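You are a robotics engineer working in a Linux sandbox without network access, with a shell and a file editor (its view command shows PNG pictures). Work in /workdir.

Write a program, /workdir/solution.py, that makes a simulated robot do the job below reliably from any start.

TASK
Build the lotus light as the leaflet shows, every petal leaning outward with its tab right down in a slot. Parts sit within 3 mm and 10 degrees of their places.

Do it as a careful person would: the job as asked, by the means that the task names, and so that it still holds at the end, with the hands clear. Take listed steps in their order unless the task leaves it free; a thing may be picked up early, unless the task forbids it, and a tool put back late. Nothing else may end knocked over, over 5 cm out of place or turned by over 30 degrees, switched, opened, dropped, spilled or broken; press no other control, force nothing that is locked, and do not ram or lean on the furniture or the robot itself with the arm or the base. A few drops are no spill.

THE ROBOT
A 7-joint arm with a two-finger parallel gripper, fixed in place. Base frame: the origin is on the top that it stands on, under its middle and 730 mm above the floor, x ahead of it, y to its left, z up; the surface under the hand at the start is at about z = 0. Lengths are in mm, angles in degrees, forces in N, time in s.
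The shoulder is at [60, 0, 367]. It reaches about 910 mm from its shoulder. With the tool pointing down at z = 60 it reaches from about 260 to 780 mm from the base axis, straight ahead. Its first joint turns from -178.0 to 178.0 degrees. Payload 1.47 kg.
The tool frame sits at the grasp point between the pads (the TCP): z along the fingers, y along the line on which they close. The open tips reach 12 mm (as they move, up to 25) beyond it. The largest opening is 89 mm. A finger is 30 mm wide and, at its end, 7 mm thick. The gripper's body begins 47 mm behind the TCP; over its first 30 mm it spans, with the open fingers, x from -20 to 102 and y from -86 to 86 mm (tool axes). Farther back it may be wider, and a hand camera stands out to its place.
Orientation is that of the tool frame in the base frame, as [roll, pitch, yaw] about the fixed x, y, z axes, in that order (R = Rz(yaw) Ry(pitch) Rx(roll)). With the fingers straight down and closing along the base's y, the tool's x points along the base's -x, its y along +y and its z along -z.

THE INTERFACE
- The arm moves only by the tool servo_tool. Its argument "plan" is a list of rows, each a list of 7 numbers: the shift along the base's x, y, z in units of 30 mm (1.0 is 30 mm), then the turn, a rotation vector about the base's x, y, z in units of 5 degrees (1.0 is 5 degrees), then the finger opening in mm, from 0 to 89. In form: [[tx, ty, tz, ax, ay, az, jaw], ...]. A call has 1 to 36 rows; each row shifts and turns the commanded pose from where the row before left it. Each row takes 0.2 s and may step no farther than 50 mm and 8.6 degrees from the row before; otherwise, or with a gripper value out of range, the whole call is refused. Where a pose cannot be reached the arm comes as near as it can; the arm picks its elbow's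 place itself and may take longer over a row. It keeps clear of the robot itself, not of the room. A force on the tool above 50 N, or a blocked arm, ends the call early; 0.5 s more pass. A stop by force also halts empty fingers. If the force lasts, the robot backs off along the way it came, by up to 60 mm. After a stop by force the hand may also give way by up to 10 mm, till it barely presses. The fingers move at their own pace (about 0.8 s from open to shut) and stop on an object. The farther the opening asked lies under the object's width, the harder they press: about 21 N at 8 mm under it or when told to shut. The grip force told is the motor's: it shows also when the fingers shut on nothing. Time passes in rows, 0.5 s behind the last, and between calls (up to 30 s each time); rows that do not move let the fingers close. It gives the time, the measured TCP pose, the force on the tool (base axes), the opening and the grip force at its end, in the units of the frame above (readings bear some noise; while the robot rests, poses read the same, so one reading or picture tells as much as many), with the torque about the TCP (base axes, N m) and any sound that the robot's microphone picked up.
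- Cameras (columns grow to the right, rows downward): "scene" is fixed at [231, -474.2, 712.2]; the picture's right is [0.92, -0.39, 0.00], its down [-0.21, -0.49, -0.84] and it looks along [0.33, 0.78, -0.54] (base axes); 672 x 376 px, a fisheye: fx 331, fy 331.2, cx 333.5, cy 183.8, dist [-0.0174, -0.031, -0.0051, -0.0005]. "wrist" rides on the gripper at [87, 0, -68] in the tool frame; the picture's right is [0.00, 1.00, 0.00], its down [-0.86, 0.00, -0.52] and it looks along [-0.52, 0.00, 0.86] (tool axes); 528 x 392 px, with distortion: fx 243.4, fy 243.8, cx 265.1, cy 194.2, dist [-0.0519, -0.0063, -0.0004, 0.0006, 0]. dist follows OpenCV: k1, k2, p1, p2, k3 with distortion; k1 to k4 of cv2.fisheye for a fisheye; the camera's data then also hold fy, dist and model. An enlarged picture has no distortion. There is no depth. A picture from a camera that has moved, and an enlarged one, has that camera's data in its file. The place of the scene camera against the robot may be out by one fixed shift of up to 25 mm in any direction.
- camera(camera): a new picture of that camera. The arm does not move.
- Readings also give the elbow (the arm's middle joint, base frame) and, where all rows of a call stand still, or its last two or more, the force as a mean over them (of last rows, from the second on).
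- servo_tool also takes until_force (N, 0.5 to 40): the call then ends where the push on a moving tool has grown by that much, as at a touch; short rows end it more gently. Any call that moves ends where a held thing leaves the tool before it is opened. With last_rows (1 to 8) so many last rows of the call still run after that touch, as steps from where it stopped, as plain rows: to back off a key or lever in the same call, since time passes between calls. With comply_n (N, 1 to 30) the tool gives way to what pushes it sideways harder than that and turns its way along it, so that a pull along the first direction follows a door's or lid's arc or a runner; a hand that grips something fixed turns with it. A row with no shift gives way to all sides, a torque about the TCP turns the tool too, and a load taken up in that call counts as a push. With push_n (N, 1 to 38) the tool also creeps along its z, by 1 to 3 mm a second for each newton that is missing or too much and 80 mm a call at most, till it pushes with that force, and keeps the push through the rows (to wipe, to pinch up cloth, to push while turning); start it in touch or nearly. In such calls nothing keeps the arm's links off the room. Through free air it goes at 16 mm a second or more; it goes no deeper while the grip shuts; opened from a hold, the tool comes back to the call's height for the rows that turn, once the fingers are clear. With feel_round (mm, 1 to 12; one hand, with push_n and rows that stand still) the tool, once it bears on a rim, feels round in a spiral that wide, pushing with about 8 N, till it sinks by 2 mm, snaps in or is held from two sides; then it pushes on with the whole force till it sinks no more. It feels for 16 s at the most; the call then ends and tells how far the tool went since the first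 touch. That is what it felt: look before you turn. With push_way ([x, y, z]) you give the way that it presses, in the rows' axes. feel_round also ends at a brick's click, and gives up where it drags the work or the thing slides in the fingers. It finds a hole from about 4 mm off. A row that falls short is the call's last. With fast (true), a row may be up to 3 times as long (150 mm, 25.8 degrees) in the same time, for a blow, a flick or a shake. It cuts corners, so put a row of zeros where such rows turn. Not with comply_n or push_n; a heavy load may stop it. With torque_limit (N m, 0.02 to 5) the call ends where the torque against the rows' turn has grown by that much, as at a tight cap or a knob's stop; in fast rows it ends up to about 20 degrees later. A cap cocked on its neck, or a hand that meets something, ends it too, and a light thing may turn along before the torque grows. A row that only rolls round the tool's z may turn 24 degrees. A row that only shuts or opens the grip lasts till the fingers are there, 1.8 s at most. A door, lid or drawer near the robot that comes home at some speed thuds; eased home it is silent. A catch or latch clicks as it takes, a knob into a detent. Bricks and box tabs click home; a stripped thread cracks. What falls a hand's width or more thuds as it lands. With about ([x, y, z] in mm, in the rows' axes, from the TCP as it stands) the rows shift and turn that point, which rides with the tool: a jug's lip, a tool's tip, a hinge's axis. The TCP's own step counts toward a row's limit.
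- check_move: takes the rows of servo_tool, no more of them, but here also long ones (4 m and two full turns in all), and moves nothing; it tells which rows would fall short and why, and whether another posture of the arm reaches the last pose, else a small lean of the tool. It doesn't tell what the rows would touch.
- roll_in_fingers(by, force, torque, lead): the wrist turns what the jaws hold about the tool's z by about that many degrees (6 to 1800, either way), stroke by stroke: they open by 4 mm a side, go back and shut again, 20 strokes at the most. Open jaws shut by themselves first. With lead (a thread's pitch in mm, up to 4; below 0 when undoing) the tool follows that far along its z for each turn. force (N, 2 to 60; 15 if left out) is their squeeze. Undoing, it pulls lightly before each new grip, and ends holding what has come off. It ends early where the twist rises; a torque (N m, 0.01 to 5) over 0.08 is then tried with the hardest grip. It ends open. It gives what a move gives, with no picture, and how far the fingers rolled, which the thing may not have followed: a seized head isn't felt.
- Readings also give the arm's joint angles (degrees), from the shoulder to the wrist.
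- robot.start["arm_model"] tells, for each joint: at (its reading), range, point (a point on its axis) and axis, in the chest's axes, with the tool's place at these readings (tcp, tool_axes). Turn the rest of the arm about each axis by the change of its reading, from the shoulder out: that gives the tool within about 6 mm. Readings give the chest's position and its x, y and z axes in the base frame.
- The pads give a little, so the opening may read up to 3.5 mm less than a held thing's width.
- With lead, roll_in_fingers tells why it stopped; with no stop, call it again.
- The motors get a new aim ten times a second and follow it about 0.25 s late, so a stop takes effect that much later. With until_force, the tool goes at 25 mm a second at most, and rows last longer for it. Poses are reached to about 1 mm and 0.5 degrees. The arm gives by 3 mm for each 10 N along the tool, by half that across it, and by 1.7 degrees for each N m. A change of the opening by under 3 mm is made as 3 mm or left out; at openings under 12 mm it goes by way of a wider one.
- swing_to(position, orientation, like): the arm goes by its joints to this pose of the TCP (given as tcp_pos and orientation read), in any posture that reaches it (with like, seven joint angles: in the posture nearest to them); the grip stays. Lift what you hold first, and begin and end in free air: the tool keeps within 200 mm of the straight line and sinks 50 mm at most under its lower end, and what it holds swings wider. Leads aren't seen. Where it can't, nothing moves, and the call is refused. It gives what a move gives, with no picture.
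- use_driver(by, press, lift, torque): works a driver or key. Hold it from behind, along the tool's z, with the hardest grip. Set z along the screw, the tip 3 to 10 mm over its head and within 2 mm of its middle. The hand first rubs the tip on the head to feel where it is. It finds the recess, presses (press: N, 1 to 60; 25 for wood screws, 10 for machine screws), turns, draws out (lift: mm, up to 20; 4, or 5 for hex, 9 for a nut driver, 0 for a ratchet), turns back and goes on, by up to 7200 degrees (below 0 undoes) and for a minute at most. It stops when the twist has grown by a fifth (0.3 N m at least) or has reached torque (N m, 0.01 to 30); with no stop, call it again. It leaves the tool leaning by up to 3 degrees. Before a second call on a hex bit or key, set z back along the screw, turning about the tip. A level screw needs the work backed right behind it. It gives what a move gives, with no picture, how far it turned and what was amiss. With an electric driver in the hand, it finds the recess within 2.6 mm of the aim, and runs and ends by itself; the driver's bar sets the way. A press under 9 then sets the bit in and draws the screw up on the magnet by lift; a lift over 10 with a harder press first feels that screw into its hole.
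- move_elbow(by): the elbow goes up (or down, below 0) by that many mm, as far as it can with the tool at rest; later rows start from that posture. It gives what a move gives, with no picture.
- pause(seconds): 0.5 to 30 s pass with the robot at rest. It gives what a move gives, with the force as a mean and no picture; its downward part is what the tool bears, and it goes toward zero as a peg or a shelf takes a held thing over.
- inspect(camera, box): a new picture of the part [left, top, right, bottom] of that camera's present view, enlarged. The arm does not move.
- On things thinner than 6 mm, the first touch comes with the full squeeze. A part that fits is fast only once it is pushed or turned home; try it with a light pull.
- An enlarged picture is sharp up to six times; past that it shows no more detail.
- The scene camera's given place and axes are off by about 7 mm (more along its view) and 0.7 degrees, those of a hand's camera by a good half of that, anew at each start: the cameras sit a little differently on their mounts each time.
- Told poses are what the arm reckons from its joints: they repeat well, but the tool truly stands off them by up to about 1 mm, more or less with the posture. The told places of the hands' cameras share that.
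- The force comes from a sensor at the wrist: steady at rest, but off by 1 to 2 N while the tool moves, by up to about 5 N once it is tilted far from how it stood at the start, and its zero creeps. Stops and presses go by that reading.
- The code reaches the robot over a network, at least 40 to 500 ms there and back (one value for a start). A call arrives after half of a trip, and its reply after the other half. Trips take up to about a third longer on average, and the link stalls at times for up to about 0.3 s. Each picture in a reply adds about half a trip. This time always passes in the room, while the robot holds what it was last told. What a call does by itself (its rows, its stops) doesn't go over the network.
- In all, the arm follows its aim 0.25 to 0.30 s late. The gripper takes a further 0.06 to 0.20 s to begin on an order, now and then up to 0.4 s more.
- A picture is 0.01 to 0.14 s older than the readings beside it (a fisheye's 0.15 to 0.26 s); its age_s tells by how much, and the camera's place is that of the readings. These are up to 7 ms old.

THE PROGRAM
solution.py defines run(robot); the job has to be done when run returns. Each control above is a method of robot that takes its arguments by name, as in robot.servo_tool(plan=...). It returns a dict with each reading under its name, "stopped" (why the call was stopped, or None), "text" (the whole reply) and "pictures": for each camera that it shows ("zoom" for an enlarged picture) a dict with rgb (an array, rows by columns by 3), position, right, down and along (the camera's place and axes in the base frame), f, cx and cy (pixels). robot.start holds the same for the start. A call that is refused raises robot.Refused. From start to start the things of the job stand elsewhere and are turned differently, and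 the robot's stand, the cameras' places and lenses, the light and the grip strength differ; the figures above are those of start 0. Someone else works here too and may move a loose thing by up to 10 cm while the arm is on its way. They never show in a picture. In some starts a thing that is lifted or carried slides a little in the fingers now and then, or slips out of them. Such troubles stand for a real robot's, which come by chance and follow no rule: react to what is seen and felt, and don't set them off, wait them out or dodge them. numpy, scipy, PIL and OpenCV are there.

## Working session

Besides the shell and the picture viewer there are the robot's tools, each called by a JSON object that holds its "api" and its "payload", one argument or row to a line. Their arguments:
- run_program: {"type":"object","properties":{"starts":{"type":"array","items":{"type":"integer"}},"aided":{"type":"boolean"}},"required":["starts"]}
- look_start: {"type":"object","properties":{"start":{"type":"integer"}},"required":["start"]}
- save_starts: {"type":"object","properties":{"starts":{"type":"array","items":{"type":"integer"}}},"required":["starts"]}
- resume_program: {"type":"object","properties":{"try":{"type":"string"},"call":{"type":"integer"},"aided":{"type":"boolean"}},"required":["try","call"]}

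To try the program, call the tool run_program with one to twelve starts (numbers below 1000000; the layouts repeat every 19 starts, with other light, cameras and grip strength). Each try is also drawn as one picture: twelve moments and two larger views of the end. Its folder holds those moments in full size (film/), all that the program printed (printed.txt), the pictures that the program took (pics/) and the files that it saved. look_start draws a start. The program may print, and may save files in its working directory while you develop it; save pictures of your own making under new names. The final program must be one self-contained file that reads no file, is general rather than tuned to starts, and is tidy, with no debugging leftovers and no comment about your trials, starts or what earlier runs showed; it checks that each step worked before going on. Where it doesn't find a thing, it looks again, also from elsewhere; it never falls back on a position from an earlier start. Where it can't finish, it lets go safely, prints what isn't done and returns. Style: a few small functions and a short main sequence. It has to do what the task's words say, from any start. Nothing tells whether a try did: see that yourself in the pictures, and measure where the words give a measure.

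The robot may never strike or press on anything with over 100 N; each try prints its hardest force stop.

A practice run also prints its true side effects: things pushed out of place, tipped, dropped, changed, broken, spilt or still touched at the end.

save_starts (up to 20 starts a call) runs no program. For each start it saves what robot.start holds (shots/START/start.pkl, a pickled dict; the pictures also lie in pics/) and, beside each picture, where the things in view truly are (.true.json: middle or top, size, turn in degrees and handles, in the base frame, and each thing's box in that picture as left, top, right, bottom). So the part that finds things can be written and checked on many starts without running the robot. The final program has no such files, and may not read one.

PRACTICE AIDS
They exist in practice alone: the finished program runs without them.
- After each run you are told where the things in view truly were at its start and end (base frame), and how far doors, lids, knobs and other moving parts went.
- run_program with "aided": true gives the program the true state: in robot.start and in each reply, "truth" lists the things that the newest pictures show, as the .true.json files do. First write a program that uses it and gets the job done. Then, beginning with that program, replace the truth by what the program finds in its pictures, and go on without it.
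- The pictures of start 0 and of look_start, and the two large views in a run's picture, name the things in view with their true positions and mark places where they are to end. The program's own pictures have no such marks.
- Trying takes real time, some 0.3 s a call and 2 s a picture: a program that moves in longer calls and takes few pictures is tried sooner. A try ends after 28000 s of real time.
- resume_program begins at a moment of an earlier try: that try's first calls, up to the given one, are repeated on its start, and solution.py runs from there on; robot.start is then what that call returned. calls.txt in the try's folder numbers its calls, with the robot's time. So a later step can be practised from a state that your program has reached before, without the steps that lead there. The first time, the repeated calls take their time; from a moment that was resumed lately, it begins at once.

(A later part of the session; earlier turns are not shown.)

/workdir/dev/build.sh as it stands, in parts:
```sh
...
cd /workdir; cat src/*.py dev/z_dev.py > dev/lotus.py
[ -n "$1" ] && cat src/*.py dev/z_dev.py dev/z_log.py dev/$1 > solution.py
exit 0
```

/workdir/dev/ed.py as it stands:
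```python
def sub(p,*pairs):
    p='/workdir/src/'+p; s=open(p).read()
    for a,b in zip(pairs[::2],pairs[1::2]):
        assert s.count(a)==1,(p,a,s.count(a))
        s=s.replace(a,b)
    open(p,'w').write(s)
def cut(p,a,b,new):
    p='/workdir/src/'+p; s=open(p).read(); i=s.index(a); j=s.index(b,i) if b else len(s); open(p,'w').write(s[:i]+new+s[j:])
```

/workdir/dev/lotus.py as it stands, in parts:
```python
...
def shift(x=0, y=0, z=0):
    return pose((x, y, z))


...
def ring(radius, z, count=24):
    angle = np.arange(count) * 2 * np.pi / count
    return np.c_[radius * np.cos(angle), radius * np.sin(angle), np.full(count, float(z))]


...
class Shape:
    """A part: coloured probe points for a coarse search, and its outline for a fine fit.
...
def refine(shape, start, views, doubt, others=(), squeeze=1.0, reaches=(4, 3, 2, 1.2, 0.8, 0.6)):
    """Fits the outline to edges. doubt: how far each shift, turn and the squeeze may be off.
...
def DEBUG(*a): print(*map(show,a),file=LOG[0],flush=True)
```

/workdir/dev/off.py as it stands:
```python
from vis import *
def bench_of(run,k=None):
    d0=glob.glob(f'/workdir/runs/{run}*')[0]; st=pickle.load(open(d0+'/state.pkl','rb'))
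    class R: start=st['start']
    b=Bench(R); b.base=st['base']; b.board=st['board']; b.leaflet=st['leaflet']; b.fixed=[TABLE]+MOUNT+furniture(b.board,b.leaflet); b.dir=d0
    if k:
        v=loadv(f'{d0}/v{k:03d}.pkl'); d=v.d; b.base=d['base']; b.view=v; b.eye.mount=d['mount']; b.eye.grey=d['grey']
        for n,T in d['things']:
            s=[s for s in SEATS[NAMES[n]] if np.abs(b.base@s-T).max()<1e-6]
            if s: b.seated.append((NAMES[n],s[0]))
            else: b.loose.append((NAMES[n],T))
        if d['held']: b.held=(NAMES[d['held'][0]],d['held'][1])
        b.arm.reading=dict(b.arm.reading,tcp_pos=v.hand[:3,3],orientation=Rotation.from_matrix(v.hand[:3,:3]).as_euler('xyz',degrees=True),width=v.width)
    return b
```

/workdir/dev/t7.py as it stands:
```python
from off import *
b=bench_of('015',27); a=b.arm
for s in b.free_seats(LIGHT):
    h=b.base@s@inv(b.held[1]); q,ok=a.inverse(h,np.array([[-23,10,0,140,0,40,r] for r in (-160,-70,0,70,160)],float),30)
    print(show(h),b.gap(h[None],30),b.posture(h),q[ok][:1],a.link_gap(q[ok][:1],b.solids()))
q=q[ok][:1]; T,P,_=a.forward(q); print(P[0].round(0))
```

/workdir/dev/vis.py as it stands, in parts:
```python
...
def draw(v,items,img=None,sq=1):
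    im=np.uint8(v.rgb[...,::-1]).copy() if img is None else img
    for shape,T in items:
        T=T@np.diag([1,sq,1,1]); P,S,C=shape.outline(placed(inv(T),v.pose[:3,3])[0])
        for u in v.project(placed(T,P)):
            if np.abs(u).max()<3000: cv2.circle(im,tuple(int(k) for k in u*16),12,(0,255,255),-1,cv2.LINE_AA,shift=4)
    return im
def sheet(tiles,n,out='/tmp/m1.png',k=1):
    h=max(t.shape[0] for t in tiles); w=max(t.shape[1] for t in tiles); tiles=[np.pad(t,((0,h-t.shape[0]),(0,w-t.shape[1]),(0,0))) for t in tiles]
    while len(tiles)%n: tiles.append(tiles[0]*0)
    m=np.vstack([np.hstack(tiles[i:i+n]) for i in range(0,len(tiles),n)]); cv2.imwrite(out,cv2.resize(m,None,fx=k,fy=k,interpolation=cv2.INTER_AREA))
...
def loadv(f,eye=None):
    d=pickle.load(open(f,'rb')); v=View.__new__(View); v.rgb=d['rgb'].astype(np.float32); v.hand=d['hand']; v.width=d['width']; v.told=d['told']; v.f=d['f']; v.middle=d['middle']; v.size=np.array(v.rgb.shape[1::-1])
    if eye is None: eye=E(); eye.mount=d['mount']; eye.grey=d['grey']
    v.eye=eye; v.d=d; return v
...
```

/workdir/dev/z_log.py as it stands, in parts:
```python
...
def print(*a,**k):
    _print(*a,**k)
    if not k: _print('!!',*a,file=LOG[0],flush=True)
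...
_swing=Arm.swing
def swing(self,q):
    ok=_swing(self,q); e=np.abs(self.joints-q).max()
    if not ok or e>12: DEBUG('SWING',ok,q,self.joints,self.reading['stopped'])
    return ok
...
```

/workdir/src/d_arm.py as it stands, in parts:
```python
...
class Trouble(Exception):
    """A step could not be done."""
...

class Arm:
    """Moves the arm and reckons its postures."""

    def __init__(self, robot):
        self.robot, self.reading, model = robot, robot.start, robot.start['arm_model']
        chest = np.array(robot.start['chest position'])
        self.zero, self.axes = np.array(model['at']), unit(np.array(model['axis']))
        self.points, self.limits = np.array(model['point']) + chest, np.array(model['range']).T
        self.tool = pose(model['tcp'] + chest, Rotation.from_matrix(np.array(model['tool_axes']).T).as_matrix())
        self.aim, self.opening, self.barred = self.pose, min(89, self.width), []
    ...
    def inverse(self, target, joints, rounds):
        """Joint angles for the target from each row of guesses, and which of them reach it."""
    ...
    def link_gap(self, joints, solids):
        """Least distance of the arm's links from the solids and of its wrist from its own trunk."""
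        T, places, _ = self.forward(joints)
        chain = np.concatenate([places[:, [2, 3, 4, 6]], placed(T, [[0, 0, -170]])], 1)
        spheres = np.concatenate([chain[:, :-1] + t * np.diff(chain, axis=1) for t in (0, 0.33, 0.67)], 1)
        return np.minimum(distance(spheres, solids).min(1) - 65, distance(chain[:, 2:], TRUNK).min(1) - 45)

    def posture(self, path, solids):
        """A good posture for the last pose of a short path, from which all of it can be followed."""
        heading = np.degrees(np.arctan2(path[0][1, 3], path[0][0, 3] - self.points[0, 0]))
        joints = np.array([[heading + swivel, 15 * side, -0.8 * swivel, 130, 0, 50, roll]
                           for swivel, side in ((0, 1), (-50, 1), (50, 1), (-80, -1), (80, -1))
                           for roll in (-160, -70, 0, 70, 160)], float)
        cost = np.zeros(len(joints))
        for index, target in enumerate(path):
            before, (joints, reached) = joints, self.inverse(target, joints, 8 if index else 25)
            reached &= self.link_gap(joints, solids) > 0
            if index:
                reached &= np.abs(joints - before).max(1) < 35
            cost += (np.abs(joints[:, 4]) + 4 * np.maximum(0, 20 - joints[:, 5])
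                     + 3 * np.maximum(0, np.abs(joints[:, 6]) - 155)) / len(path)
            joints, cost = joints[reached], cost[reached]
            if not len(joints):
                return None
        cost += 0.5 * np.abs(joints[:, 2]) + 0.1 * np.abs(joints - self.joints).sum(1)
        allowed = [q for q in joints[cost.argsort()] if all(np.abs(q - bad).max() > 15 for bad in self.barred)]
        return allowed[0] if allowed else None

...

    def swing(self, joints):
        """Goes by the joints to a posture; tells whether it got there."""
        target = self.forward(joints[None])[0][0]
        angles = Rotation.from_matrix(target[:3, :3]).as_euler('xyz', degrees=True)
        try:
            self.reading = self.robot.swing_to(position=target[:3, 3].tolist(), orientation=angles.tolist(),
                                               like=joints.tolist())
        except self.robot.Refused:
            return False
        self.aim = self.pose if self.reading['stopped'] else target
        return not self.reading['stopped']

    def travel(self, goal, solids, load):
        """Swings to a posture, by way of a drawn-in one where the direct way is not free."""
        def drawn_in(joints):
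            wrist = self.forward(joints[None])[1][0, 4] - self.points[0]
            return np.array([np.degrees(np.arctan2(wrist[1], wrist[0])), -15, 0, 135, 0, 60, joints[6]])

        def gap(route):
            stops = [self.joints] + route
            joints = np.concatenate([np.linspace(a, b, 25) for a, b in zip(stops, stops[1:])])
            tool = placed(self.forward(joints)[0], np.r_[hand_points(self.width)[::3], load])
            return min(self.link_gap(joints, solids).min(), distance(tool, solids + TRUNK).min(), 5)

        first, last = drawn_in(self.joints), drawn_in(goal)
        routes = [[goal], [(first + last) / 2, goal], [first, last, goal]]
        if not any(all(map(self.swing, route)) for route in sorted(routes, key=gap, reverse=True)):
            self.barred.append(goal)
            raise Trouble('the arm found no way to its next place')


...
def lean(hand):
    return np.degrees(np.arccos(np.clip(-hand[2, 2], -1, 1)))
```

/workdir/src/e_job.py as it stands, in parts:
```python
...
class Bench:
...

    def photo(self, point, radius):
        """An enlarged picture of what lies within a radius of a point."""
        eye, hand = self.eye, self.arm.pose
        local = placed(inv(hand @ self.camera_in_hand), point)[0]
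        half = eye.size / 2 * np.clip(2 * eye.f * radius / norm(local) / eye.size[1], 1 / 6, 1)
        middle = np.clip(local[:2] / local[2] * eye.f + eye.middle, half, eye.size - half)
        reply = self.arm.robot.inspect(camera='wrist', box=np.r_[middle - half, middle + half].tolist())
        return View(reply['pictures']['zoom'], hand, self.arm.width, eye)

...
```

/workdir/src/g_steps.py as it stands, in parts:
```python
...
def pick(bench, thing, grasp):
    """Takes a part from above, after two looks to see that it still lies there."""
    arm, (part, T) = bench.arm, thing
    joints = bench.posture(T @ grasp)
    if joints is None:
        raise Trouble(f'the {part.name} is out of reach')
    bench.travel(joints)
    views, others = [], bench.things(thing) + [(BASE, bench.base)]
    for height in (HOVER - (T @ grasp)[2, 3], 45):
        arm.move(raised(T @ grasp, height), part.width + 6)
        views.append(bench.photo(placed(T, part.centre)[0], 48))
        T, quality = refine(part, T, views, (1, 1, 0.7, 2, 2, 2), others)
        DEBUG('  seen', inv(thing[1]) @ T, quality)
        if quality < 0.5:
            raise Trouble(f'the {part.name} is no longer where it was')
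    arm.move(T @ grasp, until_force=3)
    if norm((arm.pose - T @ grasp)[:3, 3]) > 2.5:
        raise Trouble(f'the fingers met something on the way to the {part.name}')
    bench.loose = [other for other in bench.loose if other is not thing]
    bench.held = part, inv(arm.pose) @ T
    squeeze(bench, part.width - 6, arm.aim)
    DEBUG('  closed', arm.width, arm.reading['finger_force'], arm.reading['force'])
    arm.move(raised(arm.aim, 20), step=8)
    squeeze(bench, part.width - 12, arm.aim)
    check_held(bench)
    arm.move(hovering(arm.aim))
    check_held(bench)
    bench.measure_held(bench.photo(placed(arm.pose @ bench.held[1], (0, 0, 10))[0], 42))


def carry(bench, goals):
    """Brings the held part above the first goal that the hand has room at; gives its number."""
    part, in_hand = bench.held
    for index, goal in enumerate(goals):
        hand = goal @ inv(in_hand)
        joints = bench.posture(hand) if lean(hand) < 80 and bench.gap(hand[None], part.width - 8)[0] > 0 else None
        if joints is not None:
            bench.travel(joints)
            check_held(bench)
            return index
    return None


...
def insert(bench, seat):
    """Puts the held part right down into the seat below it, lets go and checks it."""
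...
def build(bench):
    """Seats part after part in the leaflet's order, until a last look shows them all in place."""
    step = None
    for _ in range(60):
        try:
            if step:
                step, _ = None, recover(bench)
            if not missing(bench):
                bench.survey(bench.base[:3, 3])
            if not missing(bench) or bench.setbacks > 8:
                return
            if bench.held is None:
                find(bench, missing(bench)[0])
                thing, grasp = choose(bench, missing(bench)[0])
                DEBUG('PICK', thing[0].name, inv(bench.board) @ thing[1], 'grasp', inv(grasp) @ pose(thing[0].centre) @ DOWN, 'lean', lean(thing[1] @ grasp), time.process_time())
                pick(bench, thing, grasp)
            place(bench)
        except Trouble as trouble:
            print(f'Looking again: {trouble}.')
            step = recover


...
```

```bash
cd /workdir; python - <<'E'
import sys; sys.path.insert(0,'dev')
from ed import *
cut('d_arm.py',"        joints = np.array([[heading + swivel","        allowed = [q","""        shapes = [(0, 15, 0, 50), (-50, 15, 0, 50), (50, 15, 0, 50), (-80, -15, 0, 50), (80, -15, 0, 50)]
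        shapes += [(swivel, 10, twirl, -40) for swivel in (-30, 30) for twirl in (-155, 155)]
        joints = np.array([[heading + swivel, shoulder, -0.8 * swivel, 135, twirl, wrist, roll]
                           for swivel, shoulder, twirl, wrist in shapes for roll in range(-160, 161, 80)], float)
        cost = np.zeros(len(joints))
        for index, target in enumerate(path):
            before, (joints, reached) = joints, self.inverse(target, joints, 8 if index else 25)
            reached &= self.link_gap(joints, solids) > 0
            if index:
                reached &= np.abs(joints - before).max(1) < 35
            joints, cost = joints[reached], np.maximum(cost, strain(joints))[reached]
            if not len(joints):
                return None
        cost += 0.1 * np.abs(joints - self.joints).sum(1)
""")
sub('d_arm.py',"""class Arm:
""","""def strain(joints):
    \"\"\"How awkward each posture is: twisted, near a joint's end, or with a straight wrist.\"\"\"
    _, _, swivel, elbow, twirl, wrist, roll = np.abs(joints).T
    return (0.5 * swivel + np.minimum(twirl, 70) + 4 * np.maximum(0, 25 - wrist)
            + 3 * np.maximum(0, elbow - 155) + 3 * np.maximum(0, roll - 155))


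class Arm:
""","""    def swing(self, joints):
        \"\"\"Goes by the joints to a posture; tells whether it got there.\"\"\"""","""    def can_reach(self, target):
        \"\"\"Whether the arm, from its present posture, can go straight to the target.\"\"\"
        row = [*((target - self.aim)[:3, 3] / 12 / 30).tolist(), 0, 0, 0, self.opening]
        return 'fall short' not in self.robot.check_move(plan=[row] * 12)['text']

    def swing(self, joints, halvings=2):
        \"\"\"Goes by the joints to a posture, in halves if need be; tells whether it got there.\"\"\"""",
"""        except self.robot.Refused:
            return False
""","""        except self.robot.Refused:
            return halvings > 0 and all(self.swing(q, halvings - 1) for q in ((self.joints + joints) / 2, joints))
""")
sub('e_job.py',"""    def photo(self""","""    def approach(self, hand):
        \"\"\"Goes to a place above this pose; tells whether the hand can go down to it from there.\"\"\"
        for _ in range(2):
            joints = self.posture(hand)
            if joints is None:
                break
            with suppress(Trouble):
                self.travel(joints)
                if self.arm.can_reach(hand):
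                    return True
            self.arm.barred.append(joints)
        return False

    def photo(self""")
sub('d_arm.py',"""            self.barred.append(goal)
""","")
sub('g_steps.py',"""    joints = bench.posture(T @ grasp)
    if joints is None:
        raise Trouble(f'the {part.name} is out of reach')
    bench.travel(joints)
""","""    if not bench.approach(T @ grasp):
        raise Trouble(f'the {part.name} is out of reach')
""","""        joints = bench.posture(hand) if lean(hand) < 80 and bench.gap(hand[None], part.width - 8)[0] > 0 else None
        if joints is not None:
            bench.travel(joints)
""","""        if lean(hand) < 80 and bench.gap(hand[None], part.width - 8)[0] > 0 and bench.approach(hand):
""","""    for _ in range(60):""","""    for _ in range(30):""")
p='dev/z_log.py'; s=open(p).read()
s=s.replace("""def swing(self,q):
    ok=_swing(self,q); e=np.abs(self.joints-q).max()
    if not ok or e>12: DEBUG('SWING',ok,q,self.joints,self.reading['stopped'])""","""def swing(self,q,h=2):
    q0=self.joints; ok=_swing(self,q,h); e=np.abs(self.joints-q)[[1,3,4,5,6]].max()
    if not ok or e>12 or h<2: DEBUG('SWING',ok,h,q.round(),q0.round(),self.joints.round(),self.reading['stopped'])""")
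s+="""_cr=Arm.can_reach
def can_reach(self,T):
    ok=_cr(self,T); DEBUG('  reach',ok,self.joints.round()); return ok
Arm.can_reach=can_reach
"""
open(p,'w').write(s)
E
dev/build.sh z_full.py
cat > dev/t4.py <<'E'
from off import *
vs={k:loadv(f'runs/015_start9/v{k:03d}.pkl') for k in (10,11,12,13,14,22,23,24,25,26,31,32,37,38)}
def make(top,fr,fz,r0,r2,z2,bev,tip):
    def lathe(*profile): return np.array([ring(radius, z) for radius, z in profile])
    return Shape([], [('cup', lathe((19-bev, 0),(19,bev+.01), (19, top-3))), ('cream', lathe((19, top-1), (18, top))),
                  ('flame', lathe((r0, top+.2), (fr, fz), (r2,z2), (0.6, tip)))],(0,0,16))
groups=[((10,11,12,13,14),(440,-120)),((22,23,24,25,26),(424.5,85.3)),((31,32),(424.5,85)),((37,38),(424.5,84.5))]
def fits(L,dz): return [refine(L,shift(*p,6),[vs[k] for k in g],(3,3,dz,0,0,0)) for g,p in groups]
def f(args): return -np.mean([q for T,q in fits(make(*args),0.4)])
x=np.array([19.2,4.9,24.5,3,3.2,30.8,.5,37]); best=f(x)
for it in range(2):
  for i in range(8):
    for d in (1,-1):
      while 1:
        y=x.copy(); y[i]+=d*.25
        if y[6]<0: break
        s=f(y)
        if s<best-1e-3: x,best=y,s
        else: break
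  print(x,best)
L=make(*x)
for T,q in fits(L,3): DEBUG(T,q)
sheet([draw(vs[g[-k]],[(L,T)]) for k in (1,2) for (g,p),(T,q) in zip(groups,fits(L,3))][:6],3)
E
python dev/t4.py; python dev/t7.py | cut -c1-130
```

```text
[19.45  4.9  24.5   2.75  2.95 30.8   1.   36.5 ] -0.7694336451542124
[19.45  4.9  24.5   2.75  2.95 31.05  1.   36.5 ] -0.7705583618252742
[ 439.83 -119.73    7.2 ]<[ 0. -0. -0.] 0.78
[424.8   85.55   6.9 ]<[ 0. -0. -0.] 0.72
[425.48  85.9    7.71]<[-0. -0. -0.] 0.81
[424.28  84.66   7.48]<[0. 0. 0.] 0.81
[286.24 -95.57  52.81]<[ 119.7   -0.  -179.8] [1.74] [  65.92   10.51  -95.57  143.21 -163.53  -39.11   17.63] [[ -19.71   10.95  
[284.52 -97.45  52.81]<[ 149.7   -0.  -179.8] [1.74] [-112.04   13.23   97.44  143.9   158.94  -39.85   32.4 ] [[ -24.59   10.99  
[283.96 -99.93  52.81]<[ 179.7   -0.  -179.8] [1.74] [-111.27   17.21   98.39  144.57  153.27  -41.17    8.57] [[ -39.2    12.44  
[ 284.72 -102.36   52.81]<[-150.3   -0.  -179.8] [1.74] [-113.07   11.12   96.07  143.31  162.07  -39.13  -32.51] [[-19.93  11.41 
[ 286.6  -104.08   52.81]<[-120.3   -0.  -179.8] [1.74] [-110.6    15.37   95.82  143.5   155.91  -40.45  -55.52] [[   7.43   27.7
[ 289.08 -104.64   52.81]<[ -90.3   -0.  -179.8] [1.74] [-109.15    9.38   90.68  142.09  165.    -38.8   -96.38] [[  -9.59   24.4
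[ 291.51 -103.88   52.81]<[ -60.3   -0.  -179.8] [1.74] [-107.32   14.01   91.93  142.28  158.17  -40.13 -118.03] [[ -19.08   24.3
[ 293.23 -102.01   52.81]<[ -30.3   -0.  -179.8] [1.74] [  58.2    18.86  -93.79  142.93 -150.95  -42.17  152.13] [[-12.74  12.37 
[293.79 -99.52  52.81]<[  -0.3   -0.  -179.8] [1.74] [  58.72   14.99  -91.58  142.24 -156.38  -40.75  129.05] [[-16.69  11.88   2
[293.03 -97.09  52.81]<[  29.7   -0.  -179.8] [1.74] [  59.49   10.67  -89.26  141.84 -162.88  -39.46  107.15] [[-18.01  11.58   2
[291.16 -95.37  52.81]<[  59.7   -0.  -179.8] [1.74] [  61.41   17.39  -94.81  143.34 -153.32  -41.55   66.  ] [[-19.69  11.21   2
[288.67 -94.81  52.81]<[  89.7   -0.  -179.8] [1.74] [-107.46   18.83   96.73  144.12  151.38  -42.05  102.09] [[ -20.87   10.92  
[[ 60.   0. 367.]
 [ 60.   0. 367.]
 [112. -20. 655.]
 [160. -37. 645.]
 [223. -58. 300.]
 [223. -58. 300.]
 [289. -95. 203.]]
```

View /tmp/m1.png

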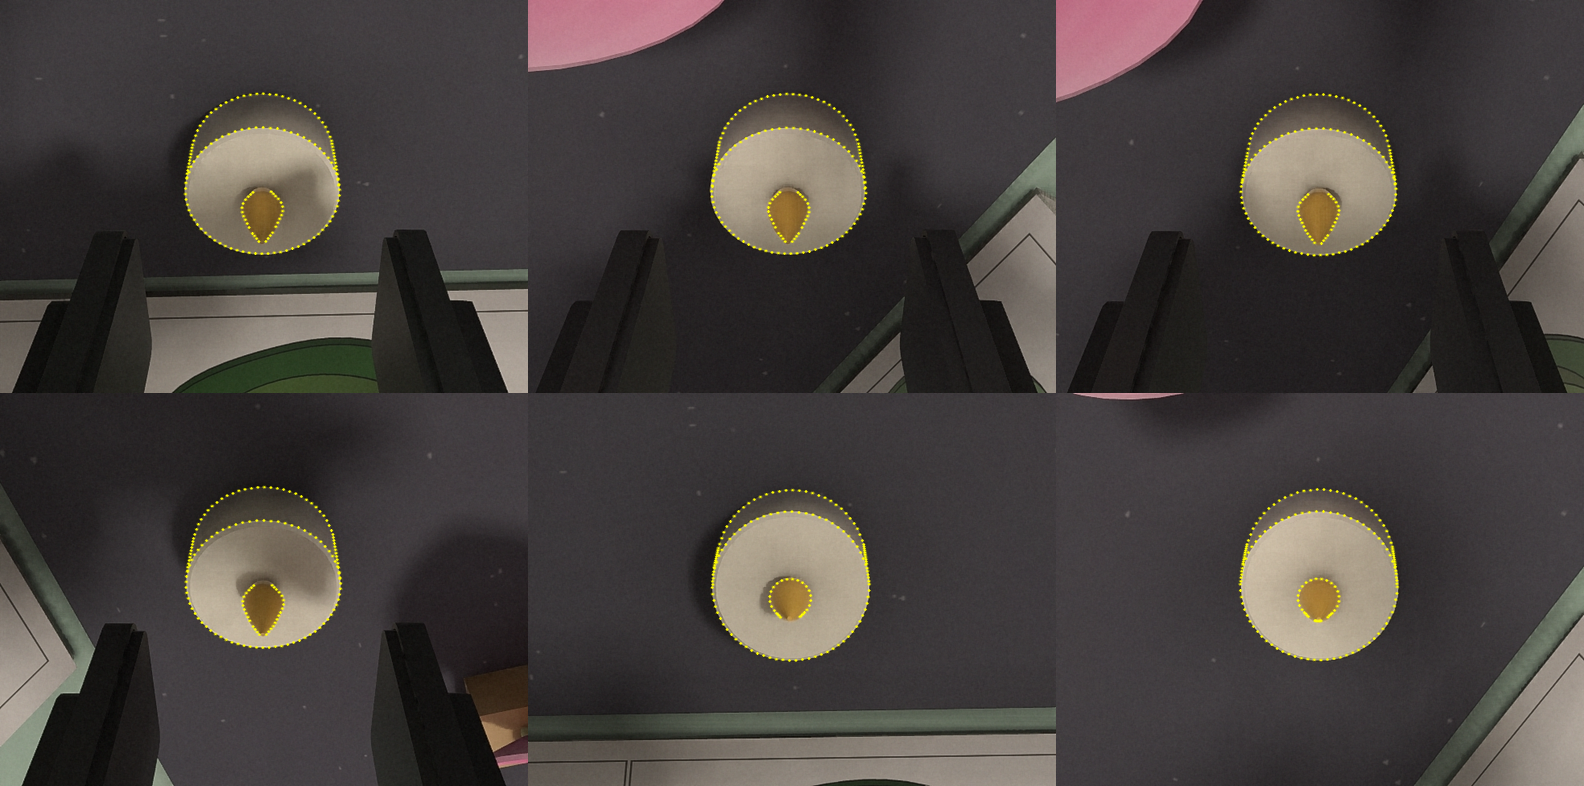

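```bash
cd /workdir && wc -l src/*.py dev/*.py && cat src/a_geom.py src/b_model.py
```

```text
    66 src/a_geom.py
   165 src/b_model.py
   167 src/c_vision.py
   215 src/d_arm.py
   268 src/e_job.py
    76 src/f_plan.py
   191 src/g_steps.py
    50 dev/ba.py
    11 dev/cam.py
    12 dev/chroma.py
     8 dev/ed.py
     5 dev/exp1.py
    69 dev/lib0.py
    54 dev/lib1.py
  1158 dev/lotus.py
     7 dev/mont.py
     9 dev/mont2.py
    14 dev/off.py
    83 dev/shape.py
     8 dev/t1.py
    14 dev/t10.py
    12 dev/t2.py
     7 dev/t3.py
    23 dev/t4.py
    17 dev/t5.py
    11 dev/t6.py
     6 dev/t7.py
     8 dev/t8.py
    13 dev/t9.py
    19 dev/v.py
    35 dev/vis.py
    10 dev/z_dev.py
     5 dev/z_full.py
    27 dev/z_log.py
    14 dev/z_probe.py
     6 dev/z_run1.py
  2863 total
"""Builds the lotus light: the tea light, then five pink and five white petals.

Poses are 4x4 matrices in the base frame (mm, degrees). Everything is found with the wrist
camera by matching models of the kit's parts to its pictures.
"""
from contextlib import suppress
from functools import cached_property
from itertools import islice, product

import cv2
import numpy as np
from scipy.optimize import least_squares
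from scipy.spatial.transform import Rotation

RANDOM = np.random.default_rng(0)
inv, norm = np.linalg.inv, np.linalg.norm


# ---------------------------------------------------------------- geometry

def pose(position=(0, 0, 0), rotation=np.eye(3)):
    position, rotation = np.asarray(position, float), np.asarray(rotation, float)
    T = np.tile(np.eye(4), np.broadcast_shapes(position.shape[:-1], rotation.shape[:-2]) + (1, 1))
    T[..., :3, :3], T[..., :3, 3] = rotation, position
    return T


def shift(x=0, y=0, z=0):
    return pose((x, y, z))


def turn(axis, angle):
    return pose(rotation=Rotation.from_euler(axis, angle, degrees=True).as_matrix())


def twist(steps):
    """Poses from rows of three shifts and a rotation vector."""
    steps = np.asarray(steps, float)
    rotation = Rotation.from_rotvec(steps[..., 3:6].reshape(-1, 3), degrees=True).as_matrix()
    return pose(steps[..., :3], rotation.reshape(steps.shape[:-1] + (3, 3)))


def rotation_vector(R):
    return Rotation.from_matrix(R[..., :3, :3]).as_rotvec(degrees=True)


def placed(T, points):
    return np.asarray(points, float) @ np.swapaxes(T[..., :3, :3], -1, -2) + T[..., None, :3, 3]


def grid(*axes):
    return np.stack(np.meshgrid(*axes, indexing='ij'), -1).reshape(-1, len(axes)).astype(float)


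def ring(radius, z, count=24):
    angle = np.arange(count) * 2 * np.pi / count
    return np.c_[radius * np.cos(angle), radius * np.sin(angle), np.full(count, float(z))]


def unit(v):
    return v / (norm(v, axis=-1, keepdims=True) + 1e-9)


def ramp(x, low, high):
    return np.clip((x - low) / (high - low), 0, 1)


# ---------------------------------------------------------------- models of the parts

class Shape:
    """A part: coloured probe points for a coarse search, and its outline for a fine fit.

    A probe is (colour, points, weight); a negative weight means that the colour is not there.
    A body is (colour, rings), a closed surface through a stack of rings of points.
    A flat thing has fixed edges (points, outward directions, colours) for its outline.
    """

    def __init__(self, probes, bodies=(), centre=(0, 0, 0), edges=None):
        self.probes, self.centre, self.edges = probes, np.array(centre, float), edges
        self.colours = [colour for colour, _ in bodies]
        self.bodies = [np.concatenate([0 * r[:1] + r[0].mean(0), r, 0 * r[:1] + r[-1].mean(0)])
                       for _, r in bodies]

    @cached_property
    def triangles(self):
        corners, owner = [], []
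        for index, a in enumerate(self.bodies):
            b = np.roll(a, -1, 1)
            for trio in ((a[:-1], b[:-1], b[1:]), (a[:-1], b[1:], a[1:])):
                corners.append(np.stack(trio, 2).reshape(-1, 3, 3))
                owner.append(np.full(len(corners[-1]), index))
        return np.concatenate(corners), np.concatenate(owner)

    @cached_property
    def cloud(self):
        corners = self.triangles[0]
        return np.unique(np.r_[corners[:, 0], corners.mean(1)].round(1), axis=0)

    @cached_property
    def radius(self):
        return norm(self.cloud - self.centre, axis=1).max()

    def first_hit(self, eye, targets):
        """For rays from the eye: how far (1 at the target) they first meet a body, and which."""
        corners, owner = self.triangles
        u, v, s = corners[:, 1] - corners[:, 0], corners[:, 2] - corners[:, 0], eye - corners[:, 0]
        rays, q = targets - eye, np.cross(s, u)
        det = rays @ np.cross(v, u).T + 1e-12
        a, b, t = rays @ np.cross(v, s).T / det, rays @ q.T / det, (v * q).sum(1) / det
        t = np.where((a >= 0) & (b >= 0) & (a + b <= 1) & (t > 0), t, np.inf)
        return t.min(1), owner[t.argmin(1)]

    def outline(self, eye):
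        """Visible silhouette: points, their outward directions, and the colour inside."""
        if self.edges:
            return self.edges
        found = []
        for index, a in enumerate(self.bodies):
            b = np.roll(a, -1, 1)
            normal = unit(np.cross(b[1:] - a[:-1], a[1:] - b[:-1]))
            front = (normal * (eye - (a[:-1] + a[1:] + b[:-1] + b[1:]) / 4)).sum(-1) > 0
            lengthwise = (a[:-1], a[1:], normal + np.roll(normal, 1, 1), front != np.roll(front, 1, 1))
            crosswise = (a[1:-1], b[1:-1], normal[1:] + normal[:-1], front[1:] != front[:-1])
            for start, end, out, edge in (lengthwise, crosswise):
                start, step, out = start[edge], (end - start)[edge], out[edge]
                side = unit(np.cross(step, start - eye))
                side *= np.sign((side * out).sum(1))[:, None]
                count = np.round(norm(step, axis=1) / 1.6).astype(int)
                i = np.repeat(np.arange(len(count)), count)
                along = (np.arange(len(i)) - (np.cumsum(count) - count)[i] + 0.5) / count[i]
                found.append((start[i] + along[:, None] * step[i], side[i], np.full(len(i), index)))
        points, sides, body = (np.concatenate(column) for column in zip(*found))
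        depth, behind = self.first_hit(eye, points + 0.15 * sides)
        colours = np.array(self.colours)
        seen = np.isinf(depth) | ((depth > 1.005) & (colours[behind] != colours[body]))
        return points[seen], sides[seen], colours[body[seen]]


def block(x, y, bottom, top, bevel):
    """Rings of a box with bevelled edges."""
    def section(a, b, z):
        quarter = np.array([[a, b - bevel, z], [a - bevel, b, z]])
        half = np.r_[quarter, quarter[::-1] * [-1, 1, 1]]
        return np.r_[half, half * [-1, -1, 1]]
    a, b = x / 2, y / 2
    return np.array([section(a - bevel, b - bevel, bottom), section(a, b, bottom + bevel),
                     section(a, b, top - bevel), section(a - bevel, b - bevel, top)])


class Petal(Shape):
    """Origin under the collar, x the way it leans, z up. It is held by its edges at `centre`."""
    STATIONS = np.array([0, .06, .12, .2, .28, .36, .44, .52, .6, .68, .76, .84, .92, 1])
    count, sunk, soft, spins = 5, 14, True, [np.eye(4)]
    attitudes = [turn('z', yaw) @ turn('y', tilt) for yaw in range(0, 360, 30) for tilt in (2, 40, 75, -115)]

    def __init__(self, colour, rest, leans, root, lean, length, cup, half_widths, rim):
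        half, rim = np.array(half_widths), np.array(rim)
        blade = shift(root[0], 0, root[1]) @ turn('y', lean)
        across = np.linspace(-1, 1, 7)
        depth = cup * (half[:, None] / 20) ** 2 * (1 - across ** 2) - rim[:, None]
        sheet = np.stack(np.broadcast_arrays(depth, half[:, None] * across, length * self.STATIONS[:, None]), -1)
        rings = np.concatenate([sheet + [0.65, 0, 0], sheet[:, ::-1] - [0.65, 0, 0]], 1)
        edge = np.concatenate([sheet[2:, 0], sheet[2:, -1]])
        beyond = edge + 3.5 * unit(edge - sheet[6, [0, -1]].mean(0))
        inside = (sheet[2:-1] * [1, 0.85, 1])[:, [0, 1, 3, 5, 6]].reshape(-1, 3)
        probes = [(colour, placed(blade, inside), 1), (colour, placed(blade, beyond), -0.7),
                  ('collar', grid([-2, 2], [-6, 0, 6], [3, 8]), 0.3)]
        bodies = [(colour, placed(blade, rings)), ('collar', block(7.9, 17.9, 0, 11.2, 0.4)),
                  ('collar', block(3.9, 14.0, -self.sunk, 0.5, 0.3))]
        super().__init__(probes, bodies, placed(blade, sheet[half.argmax(), [0, -1]]).mean(0))
        self.colour, self.width, self.name = colour, 2 * half.max(), colour + ' petal'
        self.rests, self.leans = (rest, 35, 10), leans


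class Light(Shape):
    """The tea light; origin under its middle."""
    colour, width, name, rests, leans = 'candle', 38, 'tea light', (0,), range(-45, 46, 15)
    count, sunk, soft, spins = 1, 8, False, [turn('z', yaw) for yaw in range(0, 360, 30)]
    attitudes = [np.eye(4)] + [turn('z', yaw) @ turn('y', 90) for yaw in range(0, 360, 45)]

    def __init__(self):
        def lathe(*profile):
            return np.array([ring(radius, z) for radius, z in profile])
        probes = [('cream', ring(14, 19), 1), ('cream', ring(24, 19), -0.5),
                  ('flame', np.r_[ring(2, 24, 4), ring(2, 29, 4)], 0.7)]
        bodies = [('cup', lathe((18.5, 0), (19, 0.5), (19, 16))), ('cream', lathe((19, 18.2), (18, 19.2))),
                  ('flame', lathe((3, 19.4), (4.9, 24.5), (3.2, 30.8), (0.6, 37)))]
        super().__init__(probes, bodies, (0, 0, 16))


class Base(Shape):
    """The lotus base; origin in the middle of its top, x toward an inner slot."""
    INNER = [turn('z', 72 * k) @ shift(33) for k in range(5)]
    OUTER = [turn('z', 36 + 72 * k) @ shift(53) for k in range(5)]
    SLOT = np.array([2.15, 7.2, 0])

    def __init__(self):
        slots = np.array(self.INNER + self.OUTER)
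        probes = [('green', np.r_[ring(25, 0, 6), ring(45, 0, 12), ring(60, 0)], 1), ('green', ring(95, -20), -1),
                  ('dark', placed(slots, grid([0], [-4, 0, 4], [0])).reshape(-1, 3), 0.5)]
        rim = np.r_[grid([-1, 1], np.linspace(-0.8, 0.8, 8), [0]), grid([-0.5, 0, 0.5], [-1, 1], [0])]
        points = placed(slots, rim * self.SLOT).reshape(-1, 3)
        sides = placed(slots, rim * self.SLOT - np.trunc(rim)).reshape(-1, 3) - points
        points = np.r_[points, ring(64, 0, 90), ring(19.6, 0, 30)]
        edges = points, np.r_[sides, ring(1, 0, 90), -ring(1, 0, 30)], np.full(len(points), 'green')
        super().__init__(probes, [('green', np.array([ring(64, -20), ring(64, -0.2)]))], edges=edges)


def border(half_x, half_y, z):
    """Points round a rectangle."""
    along = np.linspace(-0.95, 0.95, 16)
    return np.r_[grid([-1, 1], along, [1]), grid(along, [-1, 1], [1])] * [half_x, half_y, z]


PINK = Petal('pink', 52, range(-25, 31, 5), (1.3, 9.6), 47.5, 62.7, 2.6,
             [10.08, 14.34, 18.13, 22.19, 25.24, 27.32, 28.21, 27.94, 26.35, 23.56, 19.65, 14.74, 8.81, .3],
             [-.32, -.92, -1.43, -1.79, -2.01, -2.22, -2.52, -2.94, -3.40, -3.81, -3.98, -3.64, -2.57, -1.09])
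WHITE = Petal('white', 73, range(-25, 21, 5), (1.6, 10.0), 21.0, 54.5, 4.74,
              [8.91, 12.75, 15.89, 19.02, 20.57, 21.15, 20.71, 19.27, 17.33, 14.84, 11.96, 8.67, 4.93, .3],
              [.38, .37, .52, .72, .83, .70, .30, -.24, -.77, -1.22, -1.48, -1.49, -1.12, -.45])
LIGHT, BASE = Light(), Base()
SEATS = {LIGHT: [shift(z=-8) @ spin for spin in LIGHT.spins], PINK: BASE.OUTER, WHITE: BASE.INNER}
BOARD = Shape([('board', border(160 - inset, 400 - inset, 6), np.sign(inset)) for inset in (-25, -6, 6, 25)],
              edges=(border(160, 400, 4), np.trunc(border(1, 1, 0)), np.full(64, 'board')))
SLOPE = turn('y', -54)
LEAFLET = Shape([('white', placed(SLOPE, np.r_[grid([8], range(-200, 201, 20), [0]),
                                               grid(range(10, 150, 14), [-203, 203], [0])]), 1),
                 ('white', np.r_[grid([-10], range(-200, 201, 20), [0]),
                                 grid(range(0, 40, 4), [-222, 222], [0])], -1)],
                [('white', placed(SLOPE @ shift(163), block(326, 420, -1, 0, 0.2)))])
```

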